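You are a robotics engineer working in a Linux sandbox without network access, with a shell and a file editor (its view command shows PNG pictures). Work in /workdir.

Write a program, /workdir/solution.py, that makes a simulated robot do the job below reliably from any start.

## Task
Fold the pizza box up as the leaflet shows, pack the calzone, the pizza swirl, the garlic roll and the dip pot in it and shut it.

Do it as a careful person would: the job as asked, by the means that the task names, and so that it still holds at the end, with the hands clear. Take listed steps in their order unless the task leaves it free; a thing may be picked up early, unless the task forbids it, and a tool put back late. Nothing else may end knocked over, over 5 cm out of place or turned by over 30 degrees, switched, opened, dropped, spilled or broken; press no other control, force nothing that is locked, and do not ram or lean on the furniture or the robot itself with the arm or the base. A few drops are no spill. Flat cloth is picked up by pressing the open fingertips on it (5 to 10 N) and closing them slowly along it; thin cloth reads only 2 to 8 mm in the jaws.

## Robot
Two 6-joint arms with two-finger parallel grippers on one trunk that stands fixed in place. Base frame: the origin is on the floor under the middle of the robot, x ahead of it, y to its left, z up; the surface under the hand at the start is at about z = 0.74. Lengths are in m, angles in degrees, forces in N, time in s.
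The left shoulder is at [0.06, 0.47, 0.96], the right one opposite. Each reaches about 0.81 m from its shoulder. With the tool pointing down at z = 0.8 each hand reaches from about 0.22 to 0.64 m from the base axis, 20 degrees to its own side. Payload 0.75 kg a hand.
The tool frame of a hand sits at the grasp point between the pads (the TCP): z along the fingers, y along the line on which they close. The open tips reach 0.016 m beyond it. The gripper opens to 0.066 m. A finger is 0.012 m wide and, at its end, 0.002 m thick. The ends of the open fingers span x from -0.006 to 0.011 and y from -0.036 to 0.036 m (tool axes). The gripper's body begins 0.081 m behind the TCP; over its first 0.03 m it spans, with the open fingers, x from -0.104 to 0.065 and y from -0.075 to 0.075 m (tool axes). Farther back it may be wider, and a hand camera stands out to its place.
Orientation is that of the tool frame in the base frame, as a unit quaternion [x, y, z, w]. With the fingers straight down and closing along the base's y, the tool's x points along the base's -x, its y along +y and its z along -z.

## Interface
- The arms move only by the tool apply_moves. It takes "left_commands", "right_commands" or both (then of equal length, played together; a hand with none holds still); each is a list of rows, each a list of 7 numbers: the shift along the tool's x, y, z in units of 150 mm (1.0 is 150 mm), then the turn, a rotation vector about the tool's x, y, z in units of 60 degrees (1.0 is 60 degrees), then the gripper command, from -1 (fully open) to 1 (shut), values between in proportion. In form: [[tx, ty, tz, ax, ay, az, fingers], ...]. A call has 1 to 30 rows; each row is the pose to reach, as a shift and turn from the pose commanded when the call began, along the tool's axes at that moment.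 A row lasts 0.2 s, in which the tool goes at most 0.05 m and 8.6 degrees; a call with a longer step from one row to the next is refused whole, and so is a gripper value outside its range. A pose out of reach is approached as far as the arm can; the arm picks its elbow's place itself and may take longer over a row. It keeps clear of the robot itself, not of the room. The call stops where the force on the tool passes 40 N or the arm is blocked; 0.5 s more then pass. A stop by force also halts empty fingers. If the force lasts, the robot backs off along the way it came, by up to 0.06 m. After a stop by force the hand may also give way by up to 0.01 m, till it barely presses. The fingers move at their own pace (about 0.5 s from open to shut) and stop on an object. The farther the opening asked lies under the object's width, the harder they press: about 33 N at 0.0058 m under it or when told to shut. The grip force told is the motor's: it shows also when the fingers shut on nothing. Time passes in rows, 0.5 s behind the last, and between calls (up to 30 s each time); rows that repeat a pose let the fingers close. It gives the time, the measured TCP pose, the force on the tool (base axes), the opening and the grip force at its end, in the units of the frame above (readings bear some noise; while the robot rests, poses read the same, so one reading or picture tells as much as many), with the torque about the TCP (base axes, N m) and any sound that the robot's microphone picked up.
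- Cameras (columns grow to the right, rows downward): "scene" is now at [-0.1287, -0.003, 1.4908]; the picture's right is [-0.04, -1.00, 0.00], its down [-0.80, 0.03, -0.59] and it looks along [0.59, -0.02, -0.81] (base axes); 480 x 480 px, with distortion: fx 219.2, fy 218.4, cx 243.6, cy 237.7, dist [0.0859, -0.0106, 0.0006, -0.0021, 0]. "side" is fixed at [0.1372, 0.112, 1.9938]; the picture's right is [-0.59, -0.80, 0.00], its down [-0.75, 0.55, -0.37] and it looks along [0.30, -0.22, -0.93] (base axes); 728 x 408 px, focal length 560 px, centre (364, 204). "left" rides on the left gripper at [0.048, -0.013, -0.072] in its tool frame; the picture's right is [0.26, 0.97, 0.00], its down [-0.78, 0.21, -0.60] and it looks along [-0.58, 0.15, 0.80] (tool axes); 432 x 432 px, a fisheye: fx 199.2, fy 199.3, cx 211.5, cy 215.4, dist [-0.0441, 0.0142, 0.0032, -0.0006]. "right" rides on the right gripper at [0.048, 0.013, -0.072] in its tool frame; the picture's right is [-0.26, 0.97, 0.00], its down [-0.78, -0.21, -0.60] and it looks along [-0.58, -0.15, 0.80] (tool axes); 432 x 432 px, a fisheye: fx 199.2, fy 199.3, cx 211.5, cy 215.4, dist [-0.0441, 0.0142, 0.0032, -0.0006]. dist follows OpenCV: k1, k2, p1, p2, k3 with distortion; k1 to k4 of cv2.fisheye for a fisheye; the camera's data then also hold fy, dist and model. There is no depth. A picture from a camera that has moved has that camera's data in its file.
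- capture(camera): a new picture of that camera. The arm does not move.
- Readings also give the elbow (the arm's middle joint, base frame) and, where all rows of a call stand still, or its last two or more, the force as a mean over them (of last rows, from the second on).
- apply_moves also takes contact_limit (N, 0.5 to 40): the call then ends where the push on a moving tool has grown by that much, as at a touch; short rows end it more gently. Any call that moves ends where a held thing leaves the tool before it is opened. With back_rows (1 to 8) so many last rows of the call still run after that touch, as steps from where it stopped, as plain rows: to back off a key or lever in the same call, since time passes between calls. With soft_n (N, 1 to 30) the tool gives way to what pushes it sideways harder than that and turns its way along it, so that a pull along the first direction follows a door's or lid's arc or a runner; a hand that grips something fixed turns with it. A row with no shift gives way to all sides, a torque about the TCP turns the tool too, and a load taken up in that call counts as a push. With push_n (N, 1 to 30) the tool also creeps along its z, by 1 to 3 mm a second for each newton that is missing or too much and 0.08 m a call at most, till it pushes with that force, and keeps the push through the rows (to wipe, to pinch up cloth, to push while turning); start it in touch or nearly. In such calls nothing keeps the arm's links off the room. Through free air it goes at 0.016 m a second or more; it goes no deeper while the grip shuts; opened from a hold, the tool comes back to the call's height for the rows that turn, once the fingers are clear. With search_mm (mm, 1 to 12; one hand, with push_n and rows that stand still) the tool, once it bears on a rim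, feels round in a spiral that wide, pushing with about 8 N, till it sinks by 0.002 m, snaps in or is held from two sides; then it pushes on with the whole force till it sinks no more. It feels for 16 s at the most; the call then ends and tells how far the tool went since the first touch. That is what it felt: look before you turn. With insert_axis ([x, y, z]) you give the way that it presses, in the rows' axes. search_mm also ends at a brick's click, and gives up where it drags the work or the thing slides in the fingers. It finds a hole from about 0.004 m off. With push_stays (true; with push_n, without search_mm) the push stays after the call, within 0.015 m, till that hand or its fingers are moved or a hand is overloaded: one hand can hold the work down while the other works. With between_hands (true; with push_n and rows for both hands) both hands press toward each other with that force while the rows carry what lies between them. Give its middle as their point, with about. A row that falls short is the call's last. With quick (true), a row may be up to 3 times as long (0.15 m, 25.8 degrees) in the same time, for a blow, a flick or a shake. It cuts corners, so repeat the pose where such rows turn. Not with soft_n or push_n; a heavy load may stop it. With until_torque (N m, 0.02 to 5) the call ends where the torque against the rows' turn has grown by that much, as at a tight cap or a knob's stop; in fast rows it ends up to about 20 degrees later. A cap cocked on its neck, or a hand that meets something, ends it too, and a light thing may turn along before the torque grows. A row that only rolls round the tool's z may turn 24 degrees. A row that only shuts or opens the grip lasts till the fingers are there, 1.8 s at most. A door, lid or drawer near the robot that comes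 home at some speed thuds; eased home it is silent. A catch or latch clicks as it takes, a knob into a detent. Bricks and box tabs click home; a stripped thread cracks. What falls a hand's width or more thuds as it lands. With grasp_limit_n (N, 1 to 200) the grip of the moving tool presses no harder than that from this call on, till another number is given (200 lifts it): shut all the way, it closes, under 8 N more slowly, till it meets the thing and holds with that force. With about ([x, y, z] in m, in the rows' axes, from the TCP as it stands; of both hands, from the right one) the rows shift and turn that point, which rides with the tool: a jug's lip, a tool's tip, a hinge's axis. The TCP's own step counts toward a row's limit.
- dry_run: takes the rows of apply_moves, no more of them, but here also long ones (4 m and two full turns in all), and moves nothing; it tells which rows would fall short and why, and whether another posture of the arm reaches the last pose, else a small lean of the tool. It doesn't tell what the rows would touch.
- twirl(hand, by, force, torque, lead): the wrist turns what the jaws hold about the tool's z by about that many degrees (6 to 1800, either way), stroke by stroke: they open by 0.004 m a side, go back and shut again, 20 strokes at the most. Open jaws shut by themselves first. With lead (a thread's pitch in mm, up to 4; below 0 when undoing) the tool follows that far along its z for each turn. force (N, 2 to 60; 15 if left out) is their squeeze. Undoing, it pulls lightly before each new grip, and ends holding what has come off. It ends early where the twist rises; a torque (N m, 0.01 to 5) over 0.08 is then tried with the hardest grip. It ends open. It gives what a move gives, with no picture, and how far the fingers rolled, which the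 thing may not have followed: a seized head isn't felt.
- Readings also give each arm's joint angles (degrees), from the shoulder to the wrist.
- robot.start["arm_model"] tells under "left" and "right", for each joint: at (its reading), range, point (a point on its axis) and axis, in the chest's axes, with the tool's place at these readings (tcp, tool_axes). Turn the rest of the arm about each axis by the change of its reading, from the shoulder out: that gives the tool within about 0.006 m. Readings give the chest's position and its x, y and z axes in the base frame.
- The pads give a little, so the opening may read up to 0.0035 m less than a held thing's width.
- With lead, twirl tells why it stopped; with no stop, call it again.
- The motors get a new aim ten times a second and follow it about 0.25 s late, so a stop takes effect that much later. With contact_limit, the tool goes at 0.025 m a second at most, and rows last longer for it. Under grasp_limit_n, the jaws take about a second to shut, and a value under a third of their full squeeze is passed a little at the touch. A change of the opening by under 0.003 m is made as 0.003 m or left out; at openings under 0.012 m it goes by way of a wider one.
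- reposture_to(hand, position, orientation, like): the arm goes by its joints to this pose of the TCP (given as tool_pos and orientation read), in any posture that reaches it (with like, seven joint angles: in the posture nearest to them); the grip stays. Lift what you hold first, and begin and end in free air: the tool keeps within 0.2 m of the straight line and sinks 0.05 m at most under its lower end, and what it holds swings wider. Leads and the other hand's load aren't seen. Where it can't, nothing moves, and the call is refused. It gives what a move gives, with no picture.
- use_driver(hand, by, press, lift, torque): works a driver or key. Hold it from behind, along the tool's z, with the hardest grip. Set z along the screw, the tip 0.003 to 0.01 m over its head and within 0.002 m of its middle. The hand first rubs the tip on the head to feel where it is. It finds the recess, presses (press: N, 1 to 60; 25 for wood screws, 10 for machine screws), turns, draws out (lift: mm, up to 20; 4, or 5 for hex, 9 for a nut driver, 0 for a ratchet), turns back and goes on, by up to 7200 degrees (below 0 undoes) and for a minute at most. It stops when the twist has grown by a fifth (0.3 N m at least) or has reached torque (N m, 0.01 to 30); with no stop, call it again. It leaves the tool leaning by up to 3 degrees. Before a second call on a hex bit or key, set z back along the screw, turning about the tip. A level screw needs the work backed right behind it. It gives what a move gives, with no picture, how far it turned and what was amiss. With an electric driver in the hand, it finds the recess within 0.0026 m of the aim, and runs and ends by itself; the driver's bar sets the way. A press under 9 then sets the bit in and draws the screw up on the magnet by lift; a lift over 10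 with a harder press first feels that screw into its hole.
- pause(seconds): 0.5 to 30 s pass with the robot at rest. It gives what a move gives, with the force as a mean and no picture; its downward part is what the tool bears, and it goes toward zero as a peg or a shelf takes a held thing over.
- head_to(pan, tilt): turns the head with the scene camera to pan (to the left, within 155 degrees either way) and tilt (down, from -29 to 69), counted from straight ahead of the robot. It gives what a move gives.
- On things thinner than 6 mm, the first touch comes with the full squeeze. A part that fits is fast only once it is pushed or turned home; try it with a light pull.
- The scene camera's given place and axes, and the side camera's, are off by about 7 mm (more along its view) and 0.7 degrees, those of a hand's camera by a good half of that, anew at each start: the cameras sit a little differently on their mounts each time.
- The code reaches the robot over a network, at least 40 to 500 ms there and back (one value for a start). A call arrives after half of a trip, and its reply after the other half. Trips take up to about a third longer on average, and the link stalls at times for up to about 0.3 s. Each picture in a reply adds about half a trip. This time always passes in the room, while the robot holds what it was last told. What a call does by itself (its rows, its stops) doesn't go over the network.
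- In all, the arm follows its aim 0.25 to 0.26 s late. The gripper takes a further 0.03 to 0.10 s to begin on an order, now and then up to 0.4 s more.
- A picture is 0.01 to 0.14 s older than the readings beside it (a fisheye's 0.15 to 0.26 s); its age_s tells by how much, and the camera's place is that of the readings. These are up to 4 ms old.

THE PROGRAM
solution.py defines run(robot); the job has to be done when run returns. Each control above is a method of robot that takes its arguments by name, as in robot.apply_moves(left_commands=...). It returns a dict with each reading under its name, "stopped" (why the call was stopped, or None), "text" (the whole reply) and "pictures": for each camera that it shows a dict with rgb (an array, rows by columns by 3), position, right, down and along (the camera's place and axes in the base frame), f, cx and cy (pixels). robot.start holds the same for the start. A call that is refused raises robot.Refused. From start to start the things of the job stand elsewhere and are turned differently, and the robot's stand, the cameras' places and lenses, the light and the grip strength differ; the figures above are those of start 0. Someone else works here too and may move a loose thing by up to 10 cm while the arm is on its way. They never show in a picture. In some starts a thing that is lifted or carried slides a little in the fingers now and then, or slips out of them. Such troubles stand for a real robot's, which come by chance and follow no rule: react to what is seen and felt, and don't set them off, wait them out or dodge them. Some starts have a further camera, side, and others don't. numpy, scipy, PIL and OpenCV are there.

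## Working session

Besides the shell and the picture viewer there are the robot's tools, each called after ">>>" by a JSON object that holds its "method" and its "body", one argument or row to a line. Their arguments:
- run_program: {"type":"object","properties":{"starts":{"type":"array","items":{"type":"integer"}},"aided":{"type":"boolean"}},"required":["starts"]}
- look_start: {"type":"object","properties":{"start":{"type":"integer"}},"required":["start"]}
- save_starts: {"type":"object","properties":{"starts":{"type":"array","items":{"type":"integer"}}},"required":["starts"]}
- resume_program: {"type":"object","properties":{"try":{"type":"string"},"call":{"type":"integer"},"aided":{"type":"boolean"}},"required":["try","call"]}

Start 0 reads:
clock: 0.0
left_tool_pos: [0.3444, 0.6966, 1.0642]
left_orientation: [-0.001, 1.0, -0.009, -0.011]
left_ft_force: [-0.2, -0.3, -0.3]
left_torque: [0.01, 0.0, 0.02]
left_grip_width: 0.066
left_finger_force: 0.1
left_joint angles: [-38.6, 1.9, 0.0, 87.0, 0.0, 92.8, -38.4]
left_elbow: [0.1142, 0.5129, 1.2581]
right_tool_pos: [0.357, -0.2162, 0.9712]
right_orientation: [-0.003, 1.0, -0.006, -0.007]
right_ft_force: [-0.5, 0.2, 0.2]
right_torque: [0.03, 0.0, 0.0]
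right_grip_width: 0.066
right_finger_force: 0.0
right_joint angles: [40.5, 8.7, 0.0, 96.1, 0.0, 76.3, 40.2]
right_elbow: [0.1391, -0.4019, 1.247]
chest position: [0.0, 0.0001, 0.96]
chest axes: [[1.0, -0.0002, 0.0], [0.0002, 1.0, 0.0], [0.0, 0.0, 1.0]]
head pan, tilt: [-2.2, 53.7]
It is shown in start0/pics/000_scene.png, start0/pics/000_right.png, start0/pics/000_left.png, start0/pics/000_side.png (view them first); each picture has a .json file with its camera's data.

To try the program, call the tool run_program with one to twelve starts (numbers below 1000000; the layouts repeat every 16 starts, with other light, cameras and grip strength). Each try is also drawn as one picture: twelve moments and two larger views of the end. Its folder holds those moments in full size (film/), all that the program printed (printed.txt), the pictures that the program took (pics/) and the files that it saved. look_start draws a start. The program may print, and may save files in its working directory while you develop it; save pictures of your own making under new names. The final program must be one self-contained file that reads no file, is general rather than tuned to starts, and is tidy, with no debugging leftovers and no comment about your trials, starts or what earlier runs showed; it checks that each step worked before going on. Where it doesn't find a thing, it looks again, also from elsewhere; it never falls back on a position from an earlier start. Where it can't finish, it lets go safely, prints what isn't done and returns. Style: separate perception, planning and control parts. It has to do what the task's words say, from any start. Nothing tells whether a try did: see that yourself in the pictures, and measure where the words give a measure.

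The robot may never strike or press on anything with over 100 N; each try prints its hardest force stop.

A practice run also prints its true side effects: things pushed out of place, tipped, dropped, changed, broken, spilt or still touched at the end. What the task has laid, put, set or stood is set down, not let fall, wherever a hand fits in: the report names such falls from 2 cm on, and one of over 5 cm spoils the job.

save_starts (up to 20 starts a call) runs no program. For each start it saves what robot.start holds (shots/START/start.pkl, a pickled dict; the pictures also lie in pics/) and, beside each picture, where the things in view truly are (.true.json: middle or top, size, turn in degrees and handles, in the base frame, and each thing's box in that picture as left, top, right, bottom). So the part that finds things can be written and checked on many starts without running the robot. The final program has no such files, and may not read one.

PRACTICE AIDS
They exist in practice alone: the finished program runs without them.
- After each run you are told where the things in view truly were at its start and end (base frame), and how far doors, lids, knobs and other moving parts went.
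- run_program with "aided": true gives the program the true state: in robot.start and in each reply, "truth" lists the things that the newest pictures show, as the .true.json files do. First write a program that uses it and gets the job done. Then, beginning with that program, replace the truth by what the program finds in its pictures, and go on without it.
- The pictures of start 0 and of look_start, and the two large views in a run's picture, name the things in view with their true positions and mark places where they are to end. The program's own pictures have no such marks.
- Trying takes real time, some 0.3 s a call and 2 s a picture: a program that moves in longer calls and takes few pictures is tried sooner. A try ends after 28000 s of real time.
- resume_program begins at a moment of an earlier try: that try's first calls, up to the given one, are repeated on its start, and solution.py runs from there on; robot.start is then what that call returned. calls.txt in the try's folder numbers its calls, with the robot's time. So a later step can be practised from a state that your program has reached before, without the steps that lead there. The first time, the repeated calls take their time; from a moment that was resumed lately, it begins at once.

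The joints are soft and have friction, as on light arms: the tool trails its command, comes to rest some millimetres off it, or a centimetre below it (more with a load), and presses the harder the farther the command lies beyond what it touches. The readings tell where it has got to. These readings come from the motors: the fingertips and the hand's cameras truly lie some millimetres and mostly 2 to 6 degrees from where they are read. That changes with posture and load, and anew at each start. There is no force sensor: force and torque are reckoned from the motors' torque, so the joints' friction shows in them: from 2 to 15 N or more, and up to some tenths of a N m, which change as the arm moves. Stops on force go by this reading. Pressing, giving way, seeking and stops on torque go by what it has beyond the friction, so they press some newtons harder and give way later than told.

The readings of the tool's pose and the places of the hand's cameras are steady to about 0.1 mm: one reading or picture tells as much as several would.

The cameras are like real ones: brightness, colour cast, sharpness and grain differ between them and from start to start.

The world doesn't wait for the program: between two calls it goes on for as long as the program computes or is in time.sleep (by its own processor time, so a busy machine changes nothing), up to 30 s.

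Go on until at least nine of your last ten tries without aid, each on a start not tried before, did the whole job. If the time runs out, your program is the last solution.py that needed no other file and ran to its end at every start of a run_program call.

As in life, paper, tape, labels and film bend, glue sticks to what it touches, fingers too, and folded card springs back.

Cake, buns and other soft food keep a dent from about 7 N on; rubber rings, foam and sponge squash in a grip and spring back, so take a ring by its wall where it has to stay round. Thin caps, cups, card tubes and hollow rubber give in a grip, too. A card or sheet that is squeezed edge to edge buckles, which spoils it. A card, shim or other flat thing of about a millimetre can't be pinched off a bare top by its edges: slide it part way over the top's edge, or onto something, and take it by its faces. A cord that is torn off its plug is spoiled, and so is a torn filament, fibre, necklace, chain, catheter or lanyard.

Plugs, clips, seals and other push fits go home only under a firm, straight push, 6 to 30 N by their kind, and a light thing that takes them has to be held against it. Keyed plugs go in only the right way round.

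```bash
cd /workdir; ls -laR . | head -60; nproc; free -g; python3 --version; python3 -c "import numpy, scipy, cv2, PIL; print(numpy.__version__, scipy.__version__, cv2.__version__, PIL.__version__)"; pip list 2>/dev/null
```

```text
.:
total 16
drwxr-xr-x  4 agent agent 4096 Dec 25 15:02 .
drwxr-xr-x 22 root  root  4096 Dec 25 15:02 ..
drwxr-xr-x  2 agent agent 4096 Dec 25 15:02 pics
drwxr-xr-x  3 agent agent 4096 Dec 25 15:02 start0

./pics:
total 8
drwxr-xr-x 2 agent agent 4096 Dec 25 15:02 .
drwxr-xr-x 4 agent agent 4096 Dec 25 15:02 ..

./start0:
total 12
drwxr-xr-x 3 agent agent 4096 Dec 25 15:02 .
drwxr-xr-x 4 agent agent 4096 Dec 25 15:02 ..
drwxr-xr-x 2 agent agent 4096 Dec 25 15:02 pics

./start0/pics:
total 1312
drwxr-xr-x 2 agent agent   4096 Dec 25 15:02 .
drwxr-xr-x 3 agent agent   4096 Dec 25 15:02 ..
-rw-r--r-- 1 agent agent    273 Jan  1  1970 000_left.json
-rw-r--r-- 1 agent agent 255758 Jan  1  1970 000_left.png
-rw-r--r-- 1 agent agent    276 Jan  1  1970 000_right.json
-rw-r--r-- 1 agent agent 260238 Jan  1  1970 000_right.png
-rw-r--r-- 1 agent agent    278 Jan  1  1970 000_scene.json
-rw-r--r-- 1 agent agent 335354 Jan  1  1970 000_scene.png
-rw-r--r-- 1 agent agent    197 Jan  1  1970 000_side.json
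-rw-r--r-- 1 agent agent 461045 Jan  1  1970 000_side.png
2
               total        used        free      shared  buff/cache   available
Mem:               3           0           3           0           0           3
Swap:              0           0           0
Python 3.13.15
2.3.5 1.16.1 4.12.0 12.3.0
```

View /workdir/start0/pics/000_scene.png

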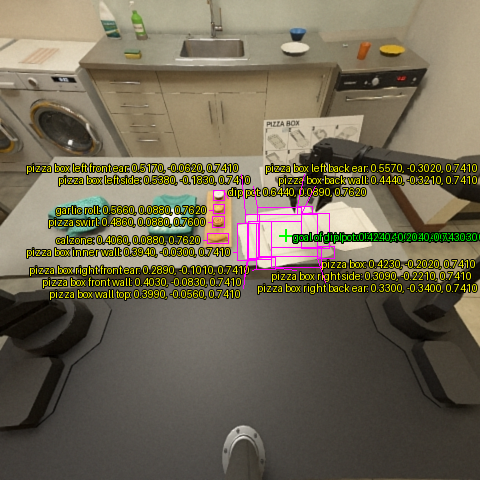

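View /workdir/start0/pics/000_side.png

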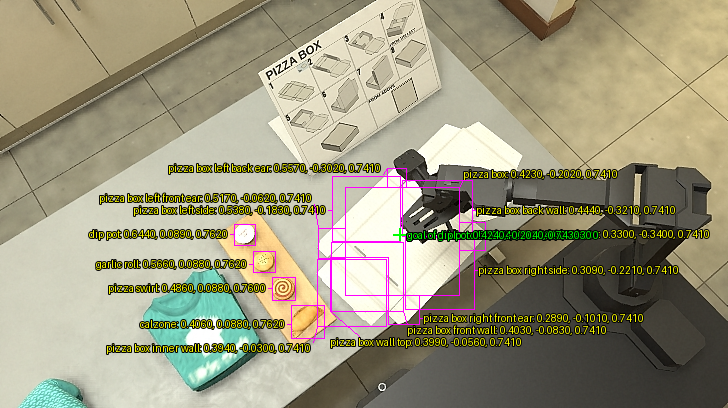

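View /workdir/start0/pics/000_left.png

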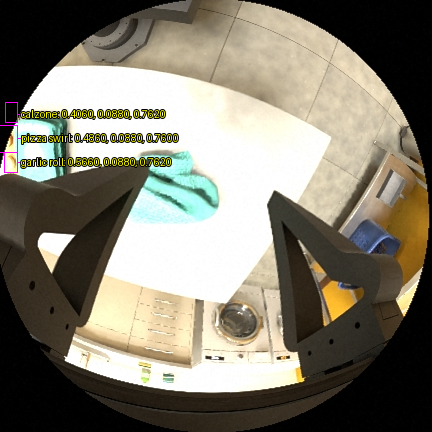

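View /workdir/start0/pics/000_right.png

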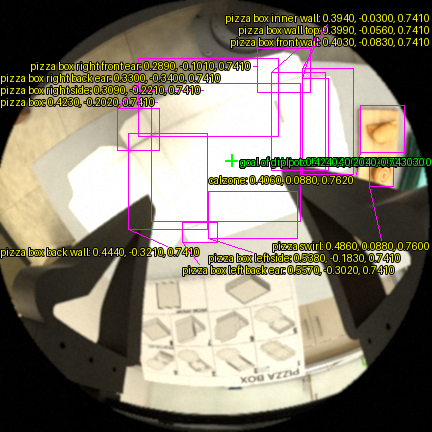

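>>> {"method": "save_starts", "body": {
  "starts": [0,1,2,3,4,5,6,7,8,9,10,11,12,13,14,15]
}}

```text
shots/0: start.pkl, pics/000_scene.true.json, pics/000_right.true.json, pics/000_left.true.json, pics/000_side.true.json
shots/1: start.pkl, pics/000_scene.true.json, pics/000_right.true.json, pics/000_left.true.json, pics/000_side.true.json
shots/2: start.pkl, pics/000_scene.true.json, pics/000_right.true.json, pics/000_left.true.json, pics/000_side.true.json
shots/3: start.pkl, pics/000_scene.true.json, pics/000_right.true.json, pics/000_left.true.json, pics/000_side.true.json
shots/4: start.pkl, pics/000_scene.true.json, pics/000_right.true.json, pics/000_left.true.json, pics/000_side.true.json
shots/5: start.pkl, pics/000_scene.true.json, pics/000_right.true.json, pics/000_left.true.json, pics/000_side.true.json
shots/6: start.pkl, pics/000_scene.true.json, pics/000_right.true.json, pics/000_left.true.json, pics/000_side.true.json
shots/7: start.pkl, pics/000_scene.true.json, pics/000_right.true.json, pics/000_left.true.json, pics/000_side.true.json
shots/8: start.pkl, pics/000_scene.true.json, pics/000_right.true.json, pics/000_left.true.json, pics/000_side.true.json
shots/9: start.pkl, pics/000_scene.true.json, pics/000_right.true.json, pics/000_left.true.json, pics/000_side.true.json
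shots/10: start.pkl, pics/000_scene.true.json, pics/000_right.true.json, pics/000_left.true.json, pics/000_side.true.json
shots/11: start.pkl, pics/000_scene.true.json, pics/000_right.true.json, pics/000_left.true.json, pics/000_side.true.json
shots/12: start.pkl, pics/000_scene.true.json, pics/000_right.true.json, pics/000_left.true.json, pics/000_side.true.json
shots/13: start.pkl, pics/000_scene.true.json, pics/000_right.true.json, pics/000_left.true.json, pics/000_side.true.json
shots/14: start.pkl, pics/000_scene.true.json, pics/000_right.true.json, pics/000_left.true.json, pics/000_side.true.json
shots/15: start.pkl, pics/000_scene.true.json, pics/000_right.true.json, pics/000_left.true.json, pics/000_side.true.json
```

```bash
cd /workdir; cat start0/pics/*.json; ls -R shots | head -40
```

```text
{"position": [0.2975, 0.686, 1.1382], "right": [-0.259, 0.9658, -0.013], "down": [0.7887, 0.2192, 0.5744], "along": [0.5576, 0.1385, -0.8185], "f": 199.2, "cx": 211.5, "cy": 215.4, "fy": 199.3, "dist": [-0.0441, 0.0142, 0.0032, -0.0006], "model": "fisheye", "age_s": 0.233}{"position": [0.3093, -0.2027, 1.0449], "right": [0.251, 0.9679, -0.0167], "down": [0.7857, -0.1936, 0.5876], "along": [0.5655, -0.1606, -0.809], "f": 199.2, "cx": 211.5, "cy": 215.4, "fy": 199.3, "dist": [-0.0441, 0.0142, 0.0032, -0.0006], "model": "fisheye", "age_s": 0.189}{"position": [-0.1287, -0.003, 1.4908], "right": [-0.0385, -0.9993, 0.0], "down": [-0.8048, 0.031, -0.5927], "along": [0.5923, -0.0228, -0.8054], "f": 219.2, "cx": 243.6, "cy": 237.7, "fy": 218.4, "dist": [0.0859, -0.0106, 0.0006, -0.0021, 0], "model": "radial", "age_s": 0.024}{"position": [0.1372, 0.112, 1.9938], "right": [-0.5939, -0.8046, 0.0], "down": [-0.7484, 0.5524, -0.3671], "along": [0.2953, -0.218, -0.9302], "f": 560.5,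 "cx": 364.0, "cy": 204.0, "age_s": 0.108}shots:
0
1
10
11
12
13
14
15
2
3
4
5
6
7
8
9

shots/0:
pics
start.pkl

shots/0/pics:
000_left.json
000_left.png
000_left.true.json
000_right.json
000_right.png
000_right.true.json
000_scene.json
000_scene.png
000_scene.true.json
000_side.json
000_side.png
000_side.true.json

shots/1:
pics
start.pkl
```

```bash
cd /workdir; python3 -c "
import json,pickle
for c in ['scene','side']:
    d=json.load(open(f'shots/0/pics/000_{c}.true.json'))
    print(c); 
    for e in (d if isinstance(d,list) else d.items()): print(e)
s=pickle.load(open('shots/0/start.pkl','rb'))
for k,v in s.items():
    if k!='pictures': print(k, v)
print({k:list(v.keys()) for k,v in s['pictures'].items()})
"
ls shots/*/pics/000_side.png
python3 -c "
from PIL import Image
im=Image.open('shots/0/pics/000_side.png'); im.crop((240,0,560,200)).resize((1600,1000),Image.LANCZOS).save('/tmp/a.png')
im.resize((1456,816),Image.LANCZOS).save('/tmp/b.png')
"
```

```text
scene
('time_s', 0.0)
('things', [{'name': 'pizza box', 'centre': [0.423, -0.202, 0.741], 'size': [0.183, 0.193, 0.003], 'yaw': -170.0, 'tilt': 0, 'foot_top_z': [0.74, 0.743], 'box': [259, 214, 317, 256]}, {'name': 'calzone', 'centre': [0.406, 0.088, 0.762], 'size': [0.086, 0.042, 0.023], 'yaw': -84.0, 'tilt': 0, 'foot_top_z': [0.75, 0.773], 'box': [207, 233, 228, 243]}, {'name': 'pizza box inside', 'top': [0.424, -0.204, 0.743], 'size': [0.156, 0.156], 'yaw': -170.0}, {'name': 'pizza swirl', 'centre': [0.486, 0.088, 0.76], 'size': [0.051, 0.051, 0.02], 'yaw': -50.0, 'tilt': 0, 'foot_top_z': [0.75, 0.77], 'box': [212, 216, 224, 227]}, {'name': 'garlic roll', 'centre': [0.566, 0.088, 0.762], 'size': [0.049, 0.049, 0.024], 'yaw': -90.0, 'tilt': 0, 'foot_top_z': [0.75, 0.774], 'box': [213, 204, 224, 213]}, {'name':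 'dip pot', 'centre': [0.644, 0.089, 0.762], 'size': [0.047, 0.047, 0.024], 'yaw': -80.0, 'tilt': 0, 'foot_top_z': [0.75, 0.774], 'box': [213, 190, 224, 200]}, {'name': 'pizza box right side', 'centre': [0.309, -0.221, 0.741], 'moves': 'turns', 'axis': [-0.17, 0.99, 0.0], 'pivot': [0.333, -0.217, 0.741], 'now': 0.0, 'shut_open': [90.0, 0.0], 'box': [271, 247, 321, 267]}, {'name': 'pizza box right back ear', 'centre': [0.33, -0.34, 0.741], 'handles': [[0.337, -0.359, 0.741]], 'moves': 'turns', 'axis': [-0.99, -0.17, 0.0], 'pivot': [0.324, -0.313, 0.741], 'now': 0.0, 'shut_open': [90.0, 0.0], 'box': [317, 246, 334, 258]}, {'name': 'pizza box right front ear', 'centre': [0.289, -0.101, 0.741], 'handles': [[0.29, -0.078, 0.741]], 'moves': 'turns', 'axis': [0.99, 0.17, 0.0], 'pivot': [0.293, -0.13, 0.741], 'now': -0.0, 'shut_open': [90.0, 0.0], 'box': [256, 257, 275, 269]}, {'name': 'pizza box back wall', 'centre': [0.444, -0.321, 0.741], 'moves': 'turns', 'axis': [-0.99, -0.17, 0.0], 'pivot': [0.44, -0.297, 0.741], 'now': -0.0, 'shut_open': [90.0, 0.0], 'box': [301, 213, 329, 248]}, {'name': 'pizza box front wall', 'centre': [0.403, -0.083, 0.741], 'moves': 'turns', 'axis': [0.99, 0.17, 0.0], 'pivot': [0.407, -0.107, 0.741], 'now': -0.0, 'shut_open': [90.0, 0.0], 'box': [248, 221, 271, 259]}, {'name': 'pizza box wall top', 'centre': [0.399, -0.056, 0.741], 'moves': 'turns', 'axis': [0.99, 0.17, 0.0], 'pivot': [0.399, -0.06, 0.741], 'now': -0.0, 'shut_open': [90.0, 0.0], 'box': [247, 223, 258, 258]}, {'name': 'pizza box left side', 'centre': [0.538, -0.183, 0.741], 'moves': 'turns', 'axis': [0.17, -0.99, 0.0], 'pivot': [0.514, -0.187, 0.741], 'now': 0.0, 'shut_open': [90.0, 0.0], 'box': [257, 207, 301, 221]}, {'name': 'pizza box inner wall', 'centre': [0.394, -0.03, 0.741], 'handles':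 [[0.392, -0.014, 0.741]], 'moves': 'turns', 'axis': [0.99, 0.17, 0.0], 'pivot': [0.398, -0.053, 0.741], 'now': 0.0, 'shut_open': [90.0, 0.0], 'box': [237, 223, 256, 260]}, {'name': 'pizza box left back ear', 'centre': [0.557, -0.302, 0.741], 'handles': [[0.551, -0.323, 0.741]], 'moves': 'turns', 'axis': [-0.99, -0.17, 0.0], 'pivot': [0.554, -0.275, 0.741], 'now': 0.0, 'shut_open': [90.0, 0.0], 'box': [297, 206, 312, 214]}, {'name': 'pizza box left front ear', 'centre': [0.517, -0.062, 0.741], 'handles': [[0.504, -0.041, 0.741]], 'moves': 'turns', 'axis': [0.99, 0.17, 0.0], 'pivot': [0.523, -0.091, 0.741], 'now': -0.0, 'shut_open': [90.0, 0.0], 'box': [245, 214, 259, 223]}])
side
('time_s', 0.0)
('things', [{'name': 'pizza box', 'centre': [0.423, -0.202, 0.741], 'size': [0.183, 0.193, 0.003], 'yaw': -170.0, 'tilt': 0, 'foot_top_z': [0.74, 0.743], 'box': [345, 187, 459, 295]}, {'name': 'calzone', 'centre': [0.406, 0.088, 0.762], 'size': [0.086, 0.042, 0.023], 'yaw': -84.0, 'tilt': 0, 'foot_top_z': [0.75, 0.773], 'box': [291, 305, 324, 338]}, {'name': 'pizza box inside', 'top': [0.424, -0.204, 0.743], 'size': [0.156, 0.156], 'yaw': -170.0}, {'name': 'pizza swirl', 'centre': [0.486, 0.088, 0.76], 'size': [0.051, 0.051, 0.02], 'yaw': -50.0, 'tilt': 0, 'foot_top_z': [0.75, 0.77], 'box': [272, 277, 295, 300]}, {'name': 'garlic roll', 'centre': [0.566, 0.088, 0.762], 'size': [0.049, 0.049, 0.024], 'yaw': -90.0, 'tilt': 0, 'foot_top_z': [0.75, 0.774], 'box': [253, 251, 275, 272]}, {'name': 'dip pot', 'centre': [0.644, 0.089, 0.762], 'size': [0.047, 0.047, 0.024], 'yaw': -80.0, 'tilt': 0, 'foot_top_z': [0.75, 0.774], 'box': [234, 224, 255, 245]}, {'name': 'pizza box right side', 'centre': [0.309, -0.221, 0.741], 'moves': 'turns', 'axis': [-0.17, 0.99, 0.0], 'pivot': [0.333, -0.217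, 0.741], 'now': 0.0, 'shut_open': [90.0, 0.0], 'box': [405, 237, 474, 309]}, {'name': 'pizza box right back ear', 'centre': [0.33, -0.34, 0.741], 'handles': [[0.337, -0.359, 0.741]], 'moves': 'turns', 'axis': [-0.99, -0.17, 0.0], 'pivot': [0.324, -0.313, 0.741], 'now': 0.0, 'shut_open': [90.0, 0.0], 'box': [459, 222, 485, 250]}, {'name': 'pizza box right front ear', 'centre': [0.289, -0.101, 0.741], 'handles': [[0.29, -0.078, 0.741]], 'moves': 'turns', 'axis': [0.99, 0.17, 0.0], 'pivot': [0.293, -0.13, 0.741], 'now': -0.0, 'shut_open': [90.0, 0.0], 'box': [388, 295, 419, 324]}, {'name': 'pizza box back wall', 'centre': [0.444, -0.321, 0.741], 'moves': 'turns', 'axis': [-0.99, -0.17, 0.0], 'pivot': [0.44, -0.297, 0.741], 'now': -0.0, 'shut_open': [90.0, 0.0], 'box': [402, 180, 472, 236]}, {'name': 'pizza box front wall', 'centre': [0.403, -0.083, 0.741], 'moves': 'turns', 'axis': [0.99, 0.17, 0.0], 'pivot': [0.407, -0.107, 0.741], 'now': -0.0, 'shut_open': [90.0, 0.0], 'box': [331, 242, 403, 311]}, {'name': 'pizza box wall top', 'centre': [0.399, -0.056, 0.741], 'moves': 'turns', 'axis': [0.99, 0.17, 0.0], 'pivot': [0.399, -0.06, 0.741], 'now': -0.0, 'shut_open': [90.0, 0.0], 'box': [330, 257, 388, 311]}, {'name': 'pizza box left side', 'centre': [0.538, -0.183, 0.741], 'moves': 'turns', 'axis': [0.17, -0.99, 0.0], 'pivot': [0.514, -0.187, 0.741], 'now': 0.0, 'shut_open': [90.0, 0.0], 'box': [332, 176, 400, 241]}, {'name': 'pizza box inner wall', 'centre': [0.394, -0.03, 0.741], 'handles': [[0.392, -0.014, 0.741]], 'moves': 'turns', 'axis': [0.99, 0.17, 0.0], 'pivot': [0.398, -0.053, 0.741], 'now': 0.0, 'shut_open': [90.0, 0.0], 'box': [317, 259, 386, 326]}, {'name': 'pizza box left back ear', 'centre': [0.557, -0.302, 0.741], 'handles': [[0.551, -0.323, 0.741]], 'moves':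 'turns', 'axis': [-0.99, -0.17, 0.0], 'pivot': [0.554, -0.275, 0.741], 'now': 0.0, 'shut_open': [90.0, 0.0], 'box': [387, 168, 406, 187]}, {'name': 'pizza box left front ear', 'centre': [0.517, -0.062, 0.741], 'handles': [[0.504, -0.041, 0.741]], 'moves': 'turns', 'axis': [0.99, 0.17, 0.0], 'pivot': [0.523, -0.091, 0.741], 'now': -0.0, 'shut_open': [90.0, 0.0], 'box': [318, 228, 345, 258]}])
stopped None
text clock: 0.0
left_tool_pos: [0.3444, 0.6966, 1.0642]
left_orientation: [-0.001, 1.0, -0.009, -0.011]
left_ft_force: [-0.2, -0.3, -0.3]
left_torque: [0.01, 0.0, 0.02]
left_grip_width: 0.066
left_finger_force: 0.1
left_joint angles: [-38.6, 1.9, 0.0, 87.0, 0.0, 92.8, -38.4]
left_elbow: [0.1142, 0.5129, 1.2581]
right_tool_pos: [0.357, -0.2162, 0.9712]
right_orientation: [-0.003, 1.0, -0.006, -0.007]
right_ft_force: [-0.5, 0.2, 0.2]
right_torque: [0.03, 0.0, 0.0]
right_grip_width: 0.066
right_finger_force: 0.0
right_joint angles: [40.5, 8.7, 0.0, 96.1, 0.0, 76.3, 40.2]
right_elbow: [0.1391, -0.4019, 1.247]
chest position: [0.0, 0.0001, 0.96]
chest axes: [[1.0, -0.0002, 0.0], [0.0002, 1.0, 0.0], [0.0, 0.0, 1.0]]
head pan, tilt: [-2.2, 53.7]
clock 0.0
left_tool_pos [0.3444, 0.6966, 1.0642]
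left_orientation [-0.001, 1.0, -0.009, -0.011]
left_ft_force [-0.2, -0.3, -0.3]
left_torque [0.01, 0.0, 0.02]
left_grip_width 0.066
left_finger_force 0.1
left_joint angles [-38.6, 1.9, 0.0, 87.0, 0.0, 92.8, -38.4]
left_elbow [0.1142, 0.5129, 1.2581]
right_tool_pos [0.357, -0.2162, 0.9712]
right_orientation [-0.003, 1.0, -0.006, -0.007]
right_ft_force [-0.5, 0.2, 0.2]
right_torque [0.03, 0.0, 0.0]
right_grip_width 0.066
right_finger_force 0.0
right_joint angles [40.5, 8.7, 0.0, 96.1, 0.0, 76.3, 40.2]
right_elbow [0.1391, -0.4019, 1.247]
chest position [0.0, 0.0001, 0.96]
chest axes [[1.0, -0.0002, 0.0], [0.0002, 1.0, 0.0], [0.0, 0.0, 1.0]]
head pan, tilt [-2.2, 53.7]
arm_model {'left': {'at': [-38.55, 1.88, 0.0, 86.99, -0.01, 92.81, -38.45], 'range': [[-175.0, 175.0], [-104.0, 70.0], [0.0, 0.0], [2.0, 178.0], [-175.0, 175.0], [-105.0, 126.0], [-175.0, 175.0]], 'point': [[0.06, 0.47, -0.0481], [0.06, 0.47, 0.0], [0.06, 0.47, 0.0], [0.1142, 0.5132, 0.2979], [0.2706, 0.6379, 0.3018], [0.3488, 0.7002, 0.3038], [0.3464, 0.6983, 0.1991]], 'axis': [[0.0, 0.0, -1.0], [-0.6233, 0.782, 0.0], [0.0, 0.0, 0.0], [-0.6233, 0.782, 0.0], [-0.7819, -0.6231, -0.0197], [-0.6233, 0.782, 0.0001], [0.023, 0.0182, 0.9996]], 'slides': [False, False, False, False, False, False, False], 'tcp': [0.3443, 0.6965, 0.1041], 'tool_axes': [[-0.9998, -0.0025, 0.0222], [-0.0029, 0.9998, -0.0181], [-0.0222, -0.0182, -0.9996]]}, 'right': {'at': [40.51, 8.73, 0.0, 96.07, 0.03, 76.3, 40.16], 'range': [[-175.0, 175.0], [-104.0, 70.0], [0.0, 0.0], [2.0, 178.0], [-175.0, 175.0], [-105.0, 126.0], [-175.0, 175.0]], 'point': [[0.06, -0.47, -0.048], [0.06, -0.47, 0.0], [0.06, -0.47, 0.0], [0.1394, -0.4022, 0.2875], [0.2864, -0.2766, 0.2364], [0.3599, -0.2138, 0.2109], [0.3583, -0.215, 0.1061]], 'axis': [[0.0, 0.0, 1.0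], [-0.6496, 0.7602, 0.0], [0.0, 0.0, 0.0], [-0.6496, 0.7602, 0.0], [0.735, 0.6281, -0.2554], [-0.6495, 0.7603, 0.0005], [-0.0149, -0.012, -0.9998]], 'slides': [False, False, False, False, False, False, False], 'tcp': [0.357, -0.2162, 0.0112], 'tool_axes': [[-0.9999, -0.0051, 0.0142], [-0.0053, 0.9999, -0.012], [-0.0141, -0.012, -0.9998]]}}
{'scene': ['position', 'right', 'down', 'along', 'f', 'cx', 'cy', 'fy', 'dist', 'model', 'age_s', 'rgb'], 'right': ['position', 'right', 'down', 'along', 'f', 'cx', 'cy', 'fy', 'dist', 'model', 'age_s', 'rgb'], 'left': ['position', 'right', 'down', 'along', 'f', 'cx', 'cy', 'fy', 'dist', 'model', 'age_s', 'rgb'], 'side': ['position', 'right', 'down', 'along', 'f', 'cx', 'cy', 'age_s', 'rgb']}
shots/0/pics/000_side.png
shots/1/pics/000_side.png
shots/10/pics/000_side.png
shots/11/pics/000_side.png
shots/12/pics/000_side.png
shots/13/pics/000_side.png
shots/14/pics/000_side.png
shots/15/pics/000_side.png
shots/2/pics/000_side.png
shots/3/pics/000_side.png
shots/4/pics/000_side.png
shots/5/pics/000_side.png
shots/6/pics/000_side.png
shots/7/pics/000_side.png
shots/8/pics/000_side.png
shots/9/pics/000_side.png
```

View /tmp/a.png

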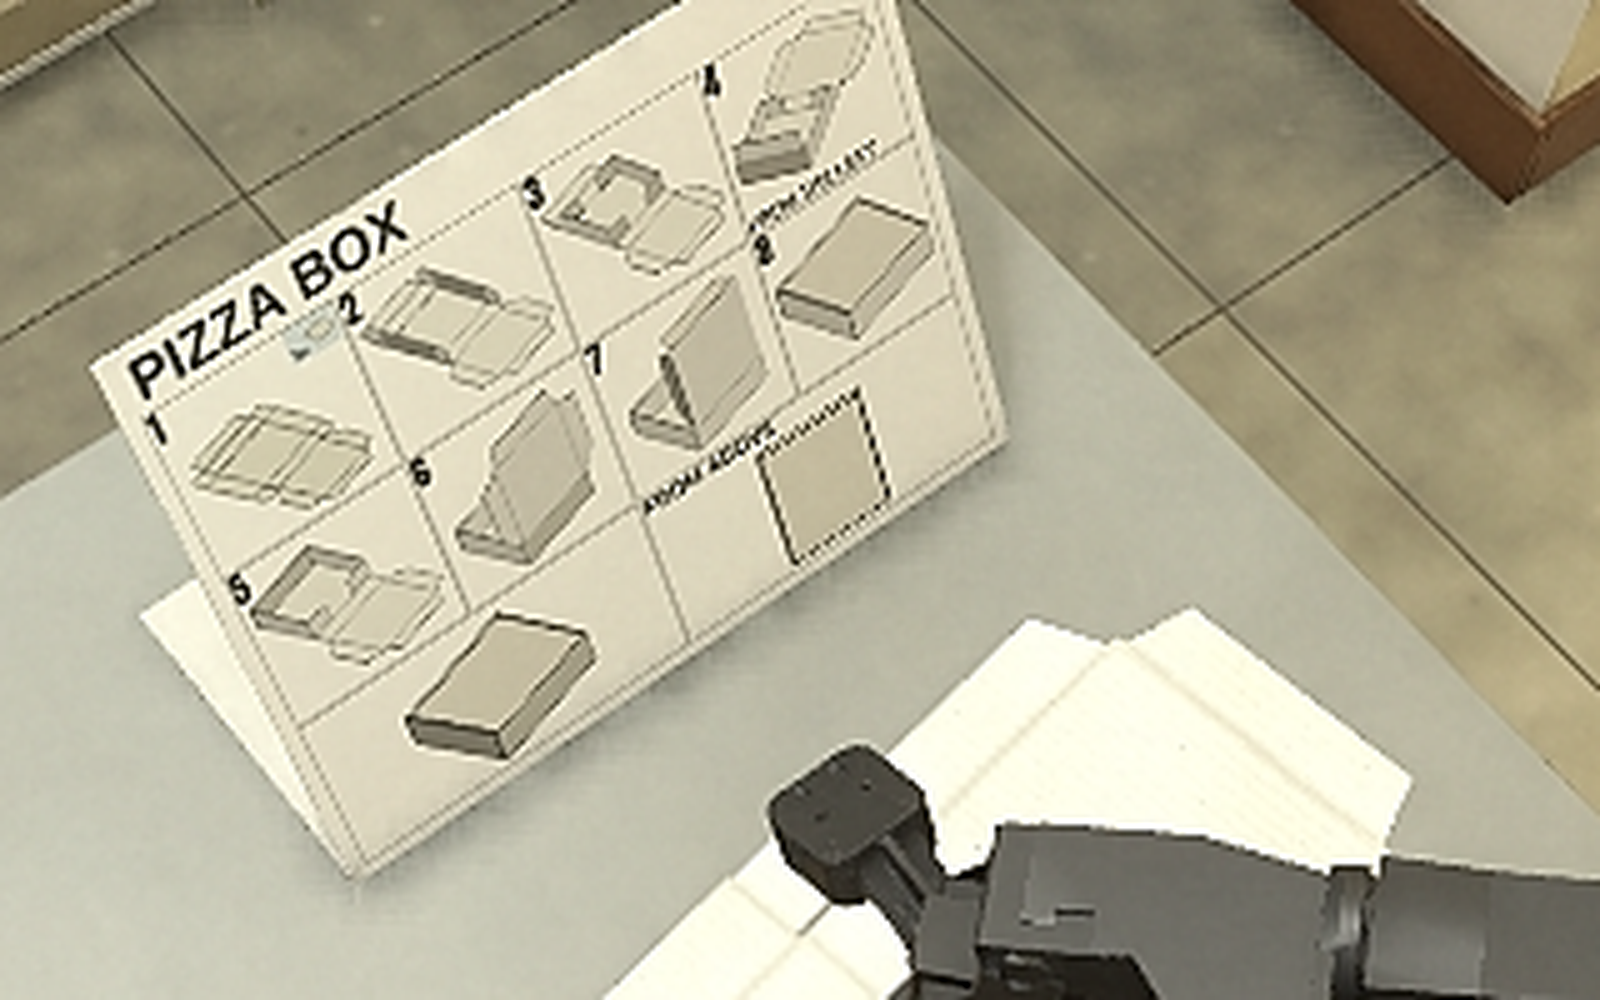

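View /tmp/b.png

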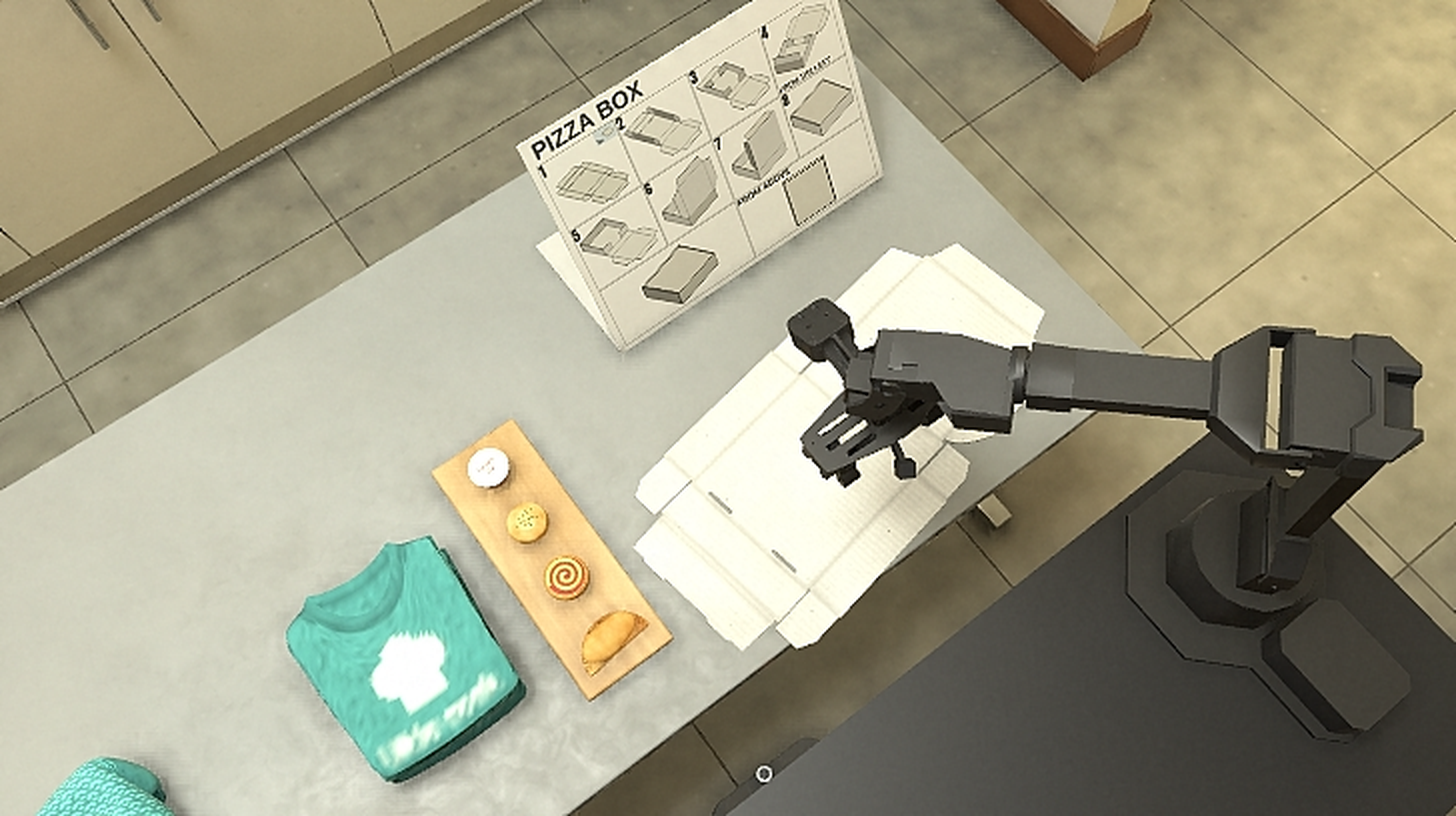

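```bash
cd /workdir; python3 -c "
from PIL import Image
W=Image.new('RGB',(728*2,408*4))
for k in range(2):
  for i in range(8):
    W.paste(Image.open(f'shots/{k*8+i}/pics/000_side.png').resize((728,408)),((i%2)*728,(i//2)*408))
  W.save(f'/tmp/side{k}.png')
W=Image.new('RGB',(480*4,300*4))
for i in range(16):
    W.paste(Image.open(f'shots/{i}/pics/000_scene.png').crop((0,60,480,360)),((i%4)*480,(i//4)*300))
W.save('/tmp/scene.png')
import json
for i in range(16):
    T={}
    for c in ['scene','side','left','right']:
        for t in json.load(open(f'shots/{i}/pics/000_{c}.true.json'))['things']: T[t['name']]=t
    print(i, [(n,T[n].get('centre'),T[n].get('size'),T[n]['yaw']) for n in ['pizza box','calzone','pizza swirl','garlic roll','dip pot'] if n in T], len(T))
"
```

```text
0 [('pizza box', [0.423, -0.202, 0.741], [0.183, 0.193, 0.003], -170.0), ('calzone', [0.406, 0.088, 0.762], [0.086, 0.042, 0.023], -84.0), ('pizza swirl', [0.486, 0.088, 0.76], [0.051, 0.051, 0.02], -50.0), ('garlic roll', [0.566, 0.088, 0.762], [0.049, 0.049, 0.024], -90.0), ('dip pot', [0.644, 0.089, 0.762], [0.047, 0.047, 0.024], -80.0)] 16
1 [('pizza box', [0.437, -0.193, 0.741], [0.183, 0.193, 0.003], 173.0), ('calzone', [0.313, 0.108, 0.762], [0.086, 0.042, 0.023], -78.0), ('pizza swirl', [0.392, 0.116, 0.76], [0.051, 0.051, 0.02], -44.0), ('garlic roll', [0.472, 0.125, 0.762], [0.049, 0.049, 0.024], -84.0), ('dip pot', [0.549, 0.134, 0.762], [0.047, 0.047, 0.024], -74.0)] 14
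2 [('pizza box', [0.405, -0.221, 0.741], [0.183, 0.193, 0.003], -179.0), ('calzone', [0.265, 0.125, 0.762], [0.086, 0.042, 0.023], -87.0), ('pizza swirl', [0.345, 0.121, 0.76], [0.051, 0.051, 0.02], -53.0), ('garlic roll', [0.425, 0.118, 0.762], [0.049, 0.049, 0.024], -93.0), ('dip pot', [0.503, 0.114, 0.762], [0.047, 0.047, 0.024], -83.0)] 16
3 [('pizza box', [0.374, -0.164, 0.741], [0.183, 0.193, 0.003], 170.0), ('calzone', [0.332, 0.126, 0.762], [0.086, 0.042, 0.023], -81.0), ('pizza swirl', [0.412, 0.13, 0.76], [0.051, 0.051, 0.02], -47.0), ('garlic roll', [0.492, 0.135, 0.762], [0.049, 0.049, 0.024], -87.0), ('dip pot', [0.57, 0.139, 0.762], [0.047, 0.047, 0.024], -77.0)] 14
4 [('pizza box', [0.343, -0.15, 0.741], [0.183, 0.193, 0.003], 168.0), ('calzone', [0.36, 0.154, 0.762], [0.086, 0.042, 0.023], -87.0), ('pizza swirl', [0.44, 0.15, 0.76], [0.051, 0.051, 0.02], -53.0), ('garlic roll', [0.52, 0.145, 0.762], [0.049, 0.049, 0.024], -93.0), ('dip pot', [0.598, 0.141, 0.762], [0.047, 0.047, 0.024], -83.0)] 14
5 [('pizza box', [0.423, -0.162, 0.741], [0.183, 0.193, 0.003], 179.0), ('calzone', [0.254, 0.104, 0.762], [0.086, 0.042, 0.023], -80.0), ('pizza swirl', [0.334, 0.11, 0.76], [0.051, 0.051, 0.02], -46.0), ('garlic roll', [0.414, 0.116, 0.762], [0.049, 0.049, 0.024], -86.0), ('dip pot', [0.492, 0.122, 0.762], [0.047, 0.047, 0.024], -76.0)] 14
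6 [('pizza box', [0.443, -0.167, 0.741], [0.183, 0.193, 0.003], 169.0), ('calzone', [0.344, 0.174, 0.762], [0.086, 0.042, 0.023], -82.0), ('pizza swirl', [0.424, 0.176, 0.76], [0.051, 0.051, 0.02], -48.0), ('garlic roll', [0.504, 0.179, 0.762], [0.049, 0.049, 0.024], -88.0), ('dip pot', [0.582, 0.182, 0.762], [0.047, 0.047, 0.024], -78.0)] 16
7 [('pizza box', [0.42, -0.207, 0.741], [0.183, 0.193, 0.003], 151.0), ('calzone', [0.326, 0.101, 0.762], [0.086, 0.042, 0.023], -80.0), ('pizza swirl', [0.406, 0.107, 0.76], [0.051, 0.051, 0.02], -46.0), ('garlic roll', [0.486, 0.113, 0.762], [0.049, 0.049, 0.024], -86.0), ('dip pot', [0.564, 0.119, 0.762], [0.047, 0.047, 0.024], -76.0)] 15
8 [('pizza box', [0.319, -0.23, 0.741], [0.183, 0.193, 0.003], 171.0), ('calzone', [0.284, 0.087, 0.762], [0.086, 0.042, 0.023], -88.0), ('pizza swirl', [0.364, 0.082, 0.76], [0.051, 0.051, 0.02], -54.0), ('garlic roll', [0.444, 0.078, 0.762], [0.049, 0.049, 0.024], -94.0), ('dip pot', [0.522, 0.073, 0.762], [0.047, 0.047, 0.024], -84.0)] 16
9 [('pizza box', [0.403, -0.21, 0.741], [0.183, 0.193, 0.003], 172.0), ('calzone', [0.349, 0.12, 0.762], [0.086, 0.042, 0.023], -84.0), ('pizza swirl', [0.429, 0.12, 0.76], [0.051, 0.051, 0.02], -50.0), ('garlic roll', [0.509, 0.121, 0.762], [0.049, 0.049, 0.024], -90.0), ('dip pot', [0.587, 0.122, 0.762], [0.047, 0.047, 0.024], -80.0)] 14
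10 [('pizza box', [0.366, -0.258, 0.741], [0.183, 0.193, 0.003], -176.0), ('calzone', [0.264, 0.057, 0.762], [0.086, 0.042, 0.023], -87.0), ('pizza swirl', [0.344, 0.053, 0.76], [0.051, 0.051, 0.02], -53.0), ('garlic roll', [0.424, 0.05, 0.762], [0.049, 0.049, 0.024], -93.0), ('dip pot', [0.501, 0.046, 0.762], [0.047, 0.047, 0.024], -83.0)] 16
11 [('pizza box', [0.296, -0.194, 0.741], [0.183, 0.193, 0.003], -160.0), ('calzone', [0.294, 0.088, 0.762], [0.086, 0.042, 0.023], -91.0), ('pizza swirl', [0.373, 0.078, 0.76], [0.051, 0.051, 0.02], -57.0), ('garlic roll', [0.452, 0.068, 0.762], [0.049, 0.049, 0.024], -97.0), ('dip pot', [0.53, 0.057, 0.762], [0.047, 0.047, 0.024], -87.0)] 16
12 [('pizza box', [0.434, -0.255, 0.741], [0.183, 0.193, 0.003], 166.0), ('calzone', [0.354, 0.08, 0.762], [0.086, 0.042, 0.023], -82.0), ('pizza swirl', [0.434, 0.082, 0.76], [0.051, 0.051, 0.02], -48.0), ('garlic roll', [0.514, 0.085, 0.762], [0.049, 0.049, 0.024], -88.0), ('dip pot', [0.592, 0.087, 0.762], [0.047, 0.047, 0.024], -78.0)] 16
13 [('pizza box', [0.322, -0.173, 0.741], [0.183, 0.193, 0.003], 175.0), ('calzone', [0.228, 0.151, 0.762], [0.086, 0.042, 0.023], -81.0), ('pizza swirl', [0.307, 0.155, 0.76], [0.051, 0.051, 0.02], -47.0), ('garlic roll', [0.387, 0.16, 0.762], [0.049, 0.049, 0.024], -87.0), ('dip pot', [0.465, 0.165, 0.762], [0.047, 0.047, 0.024], -77.0)] 14
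14 [('pizza box', [0.445, -0.104, 0.741], [0.183, 0.193, 0.003], 144.0), ('calzone', [0.39, 0.231, 0.762], [0.086, 0.042, 0.023], -84.0), ('pizza swirl', [0.47, 0.231, 0.76], [0.051, 0.051, 0.02], -50.0), ('garlic roll', [0.55, 0.231, 0.762], [0.049, 0.049, 0.024], -90.0), ('dip pot', [0.628, 0.231, 0.762], [0.047, 0.047, 0.024], -80.0)] 16
15 [('pizza box', [0.323, -0.243, 0.741], [0.183, 0.193, 0.003], -180.0), ('calzone', [0.253, 0.069, 0.762], [0.086, 0.042, 0.023], -89.0), ('pizza swirl', [0.333, 0.062, 0.76], [0.051, 0.051, 0.02], -55.0), ('garlic roll', [0.412, 0.056, 0.762], [0.049, 0.049, 0.024], -95.0), ('dip pot', [0.49, 0.05, 0.762], [0.047, 0.047, 0.024], -85.0)] 16
```

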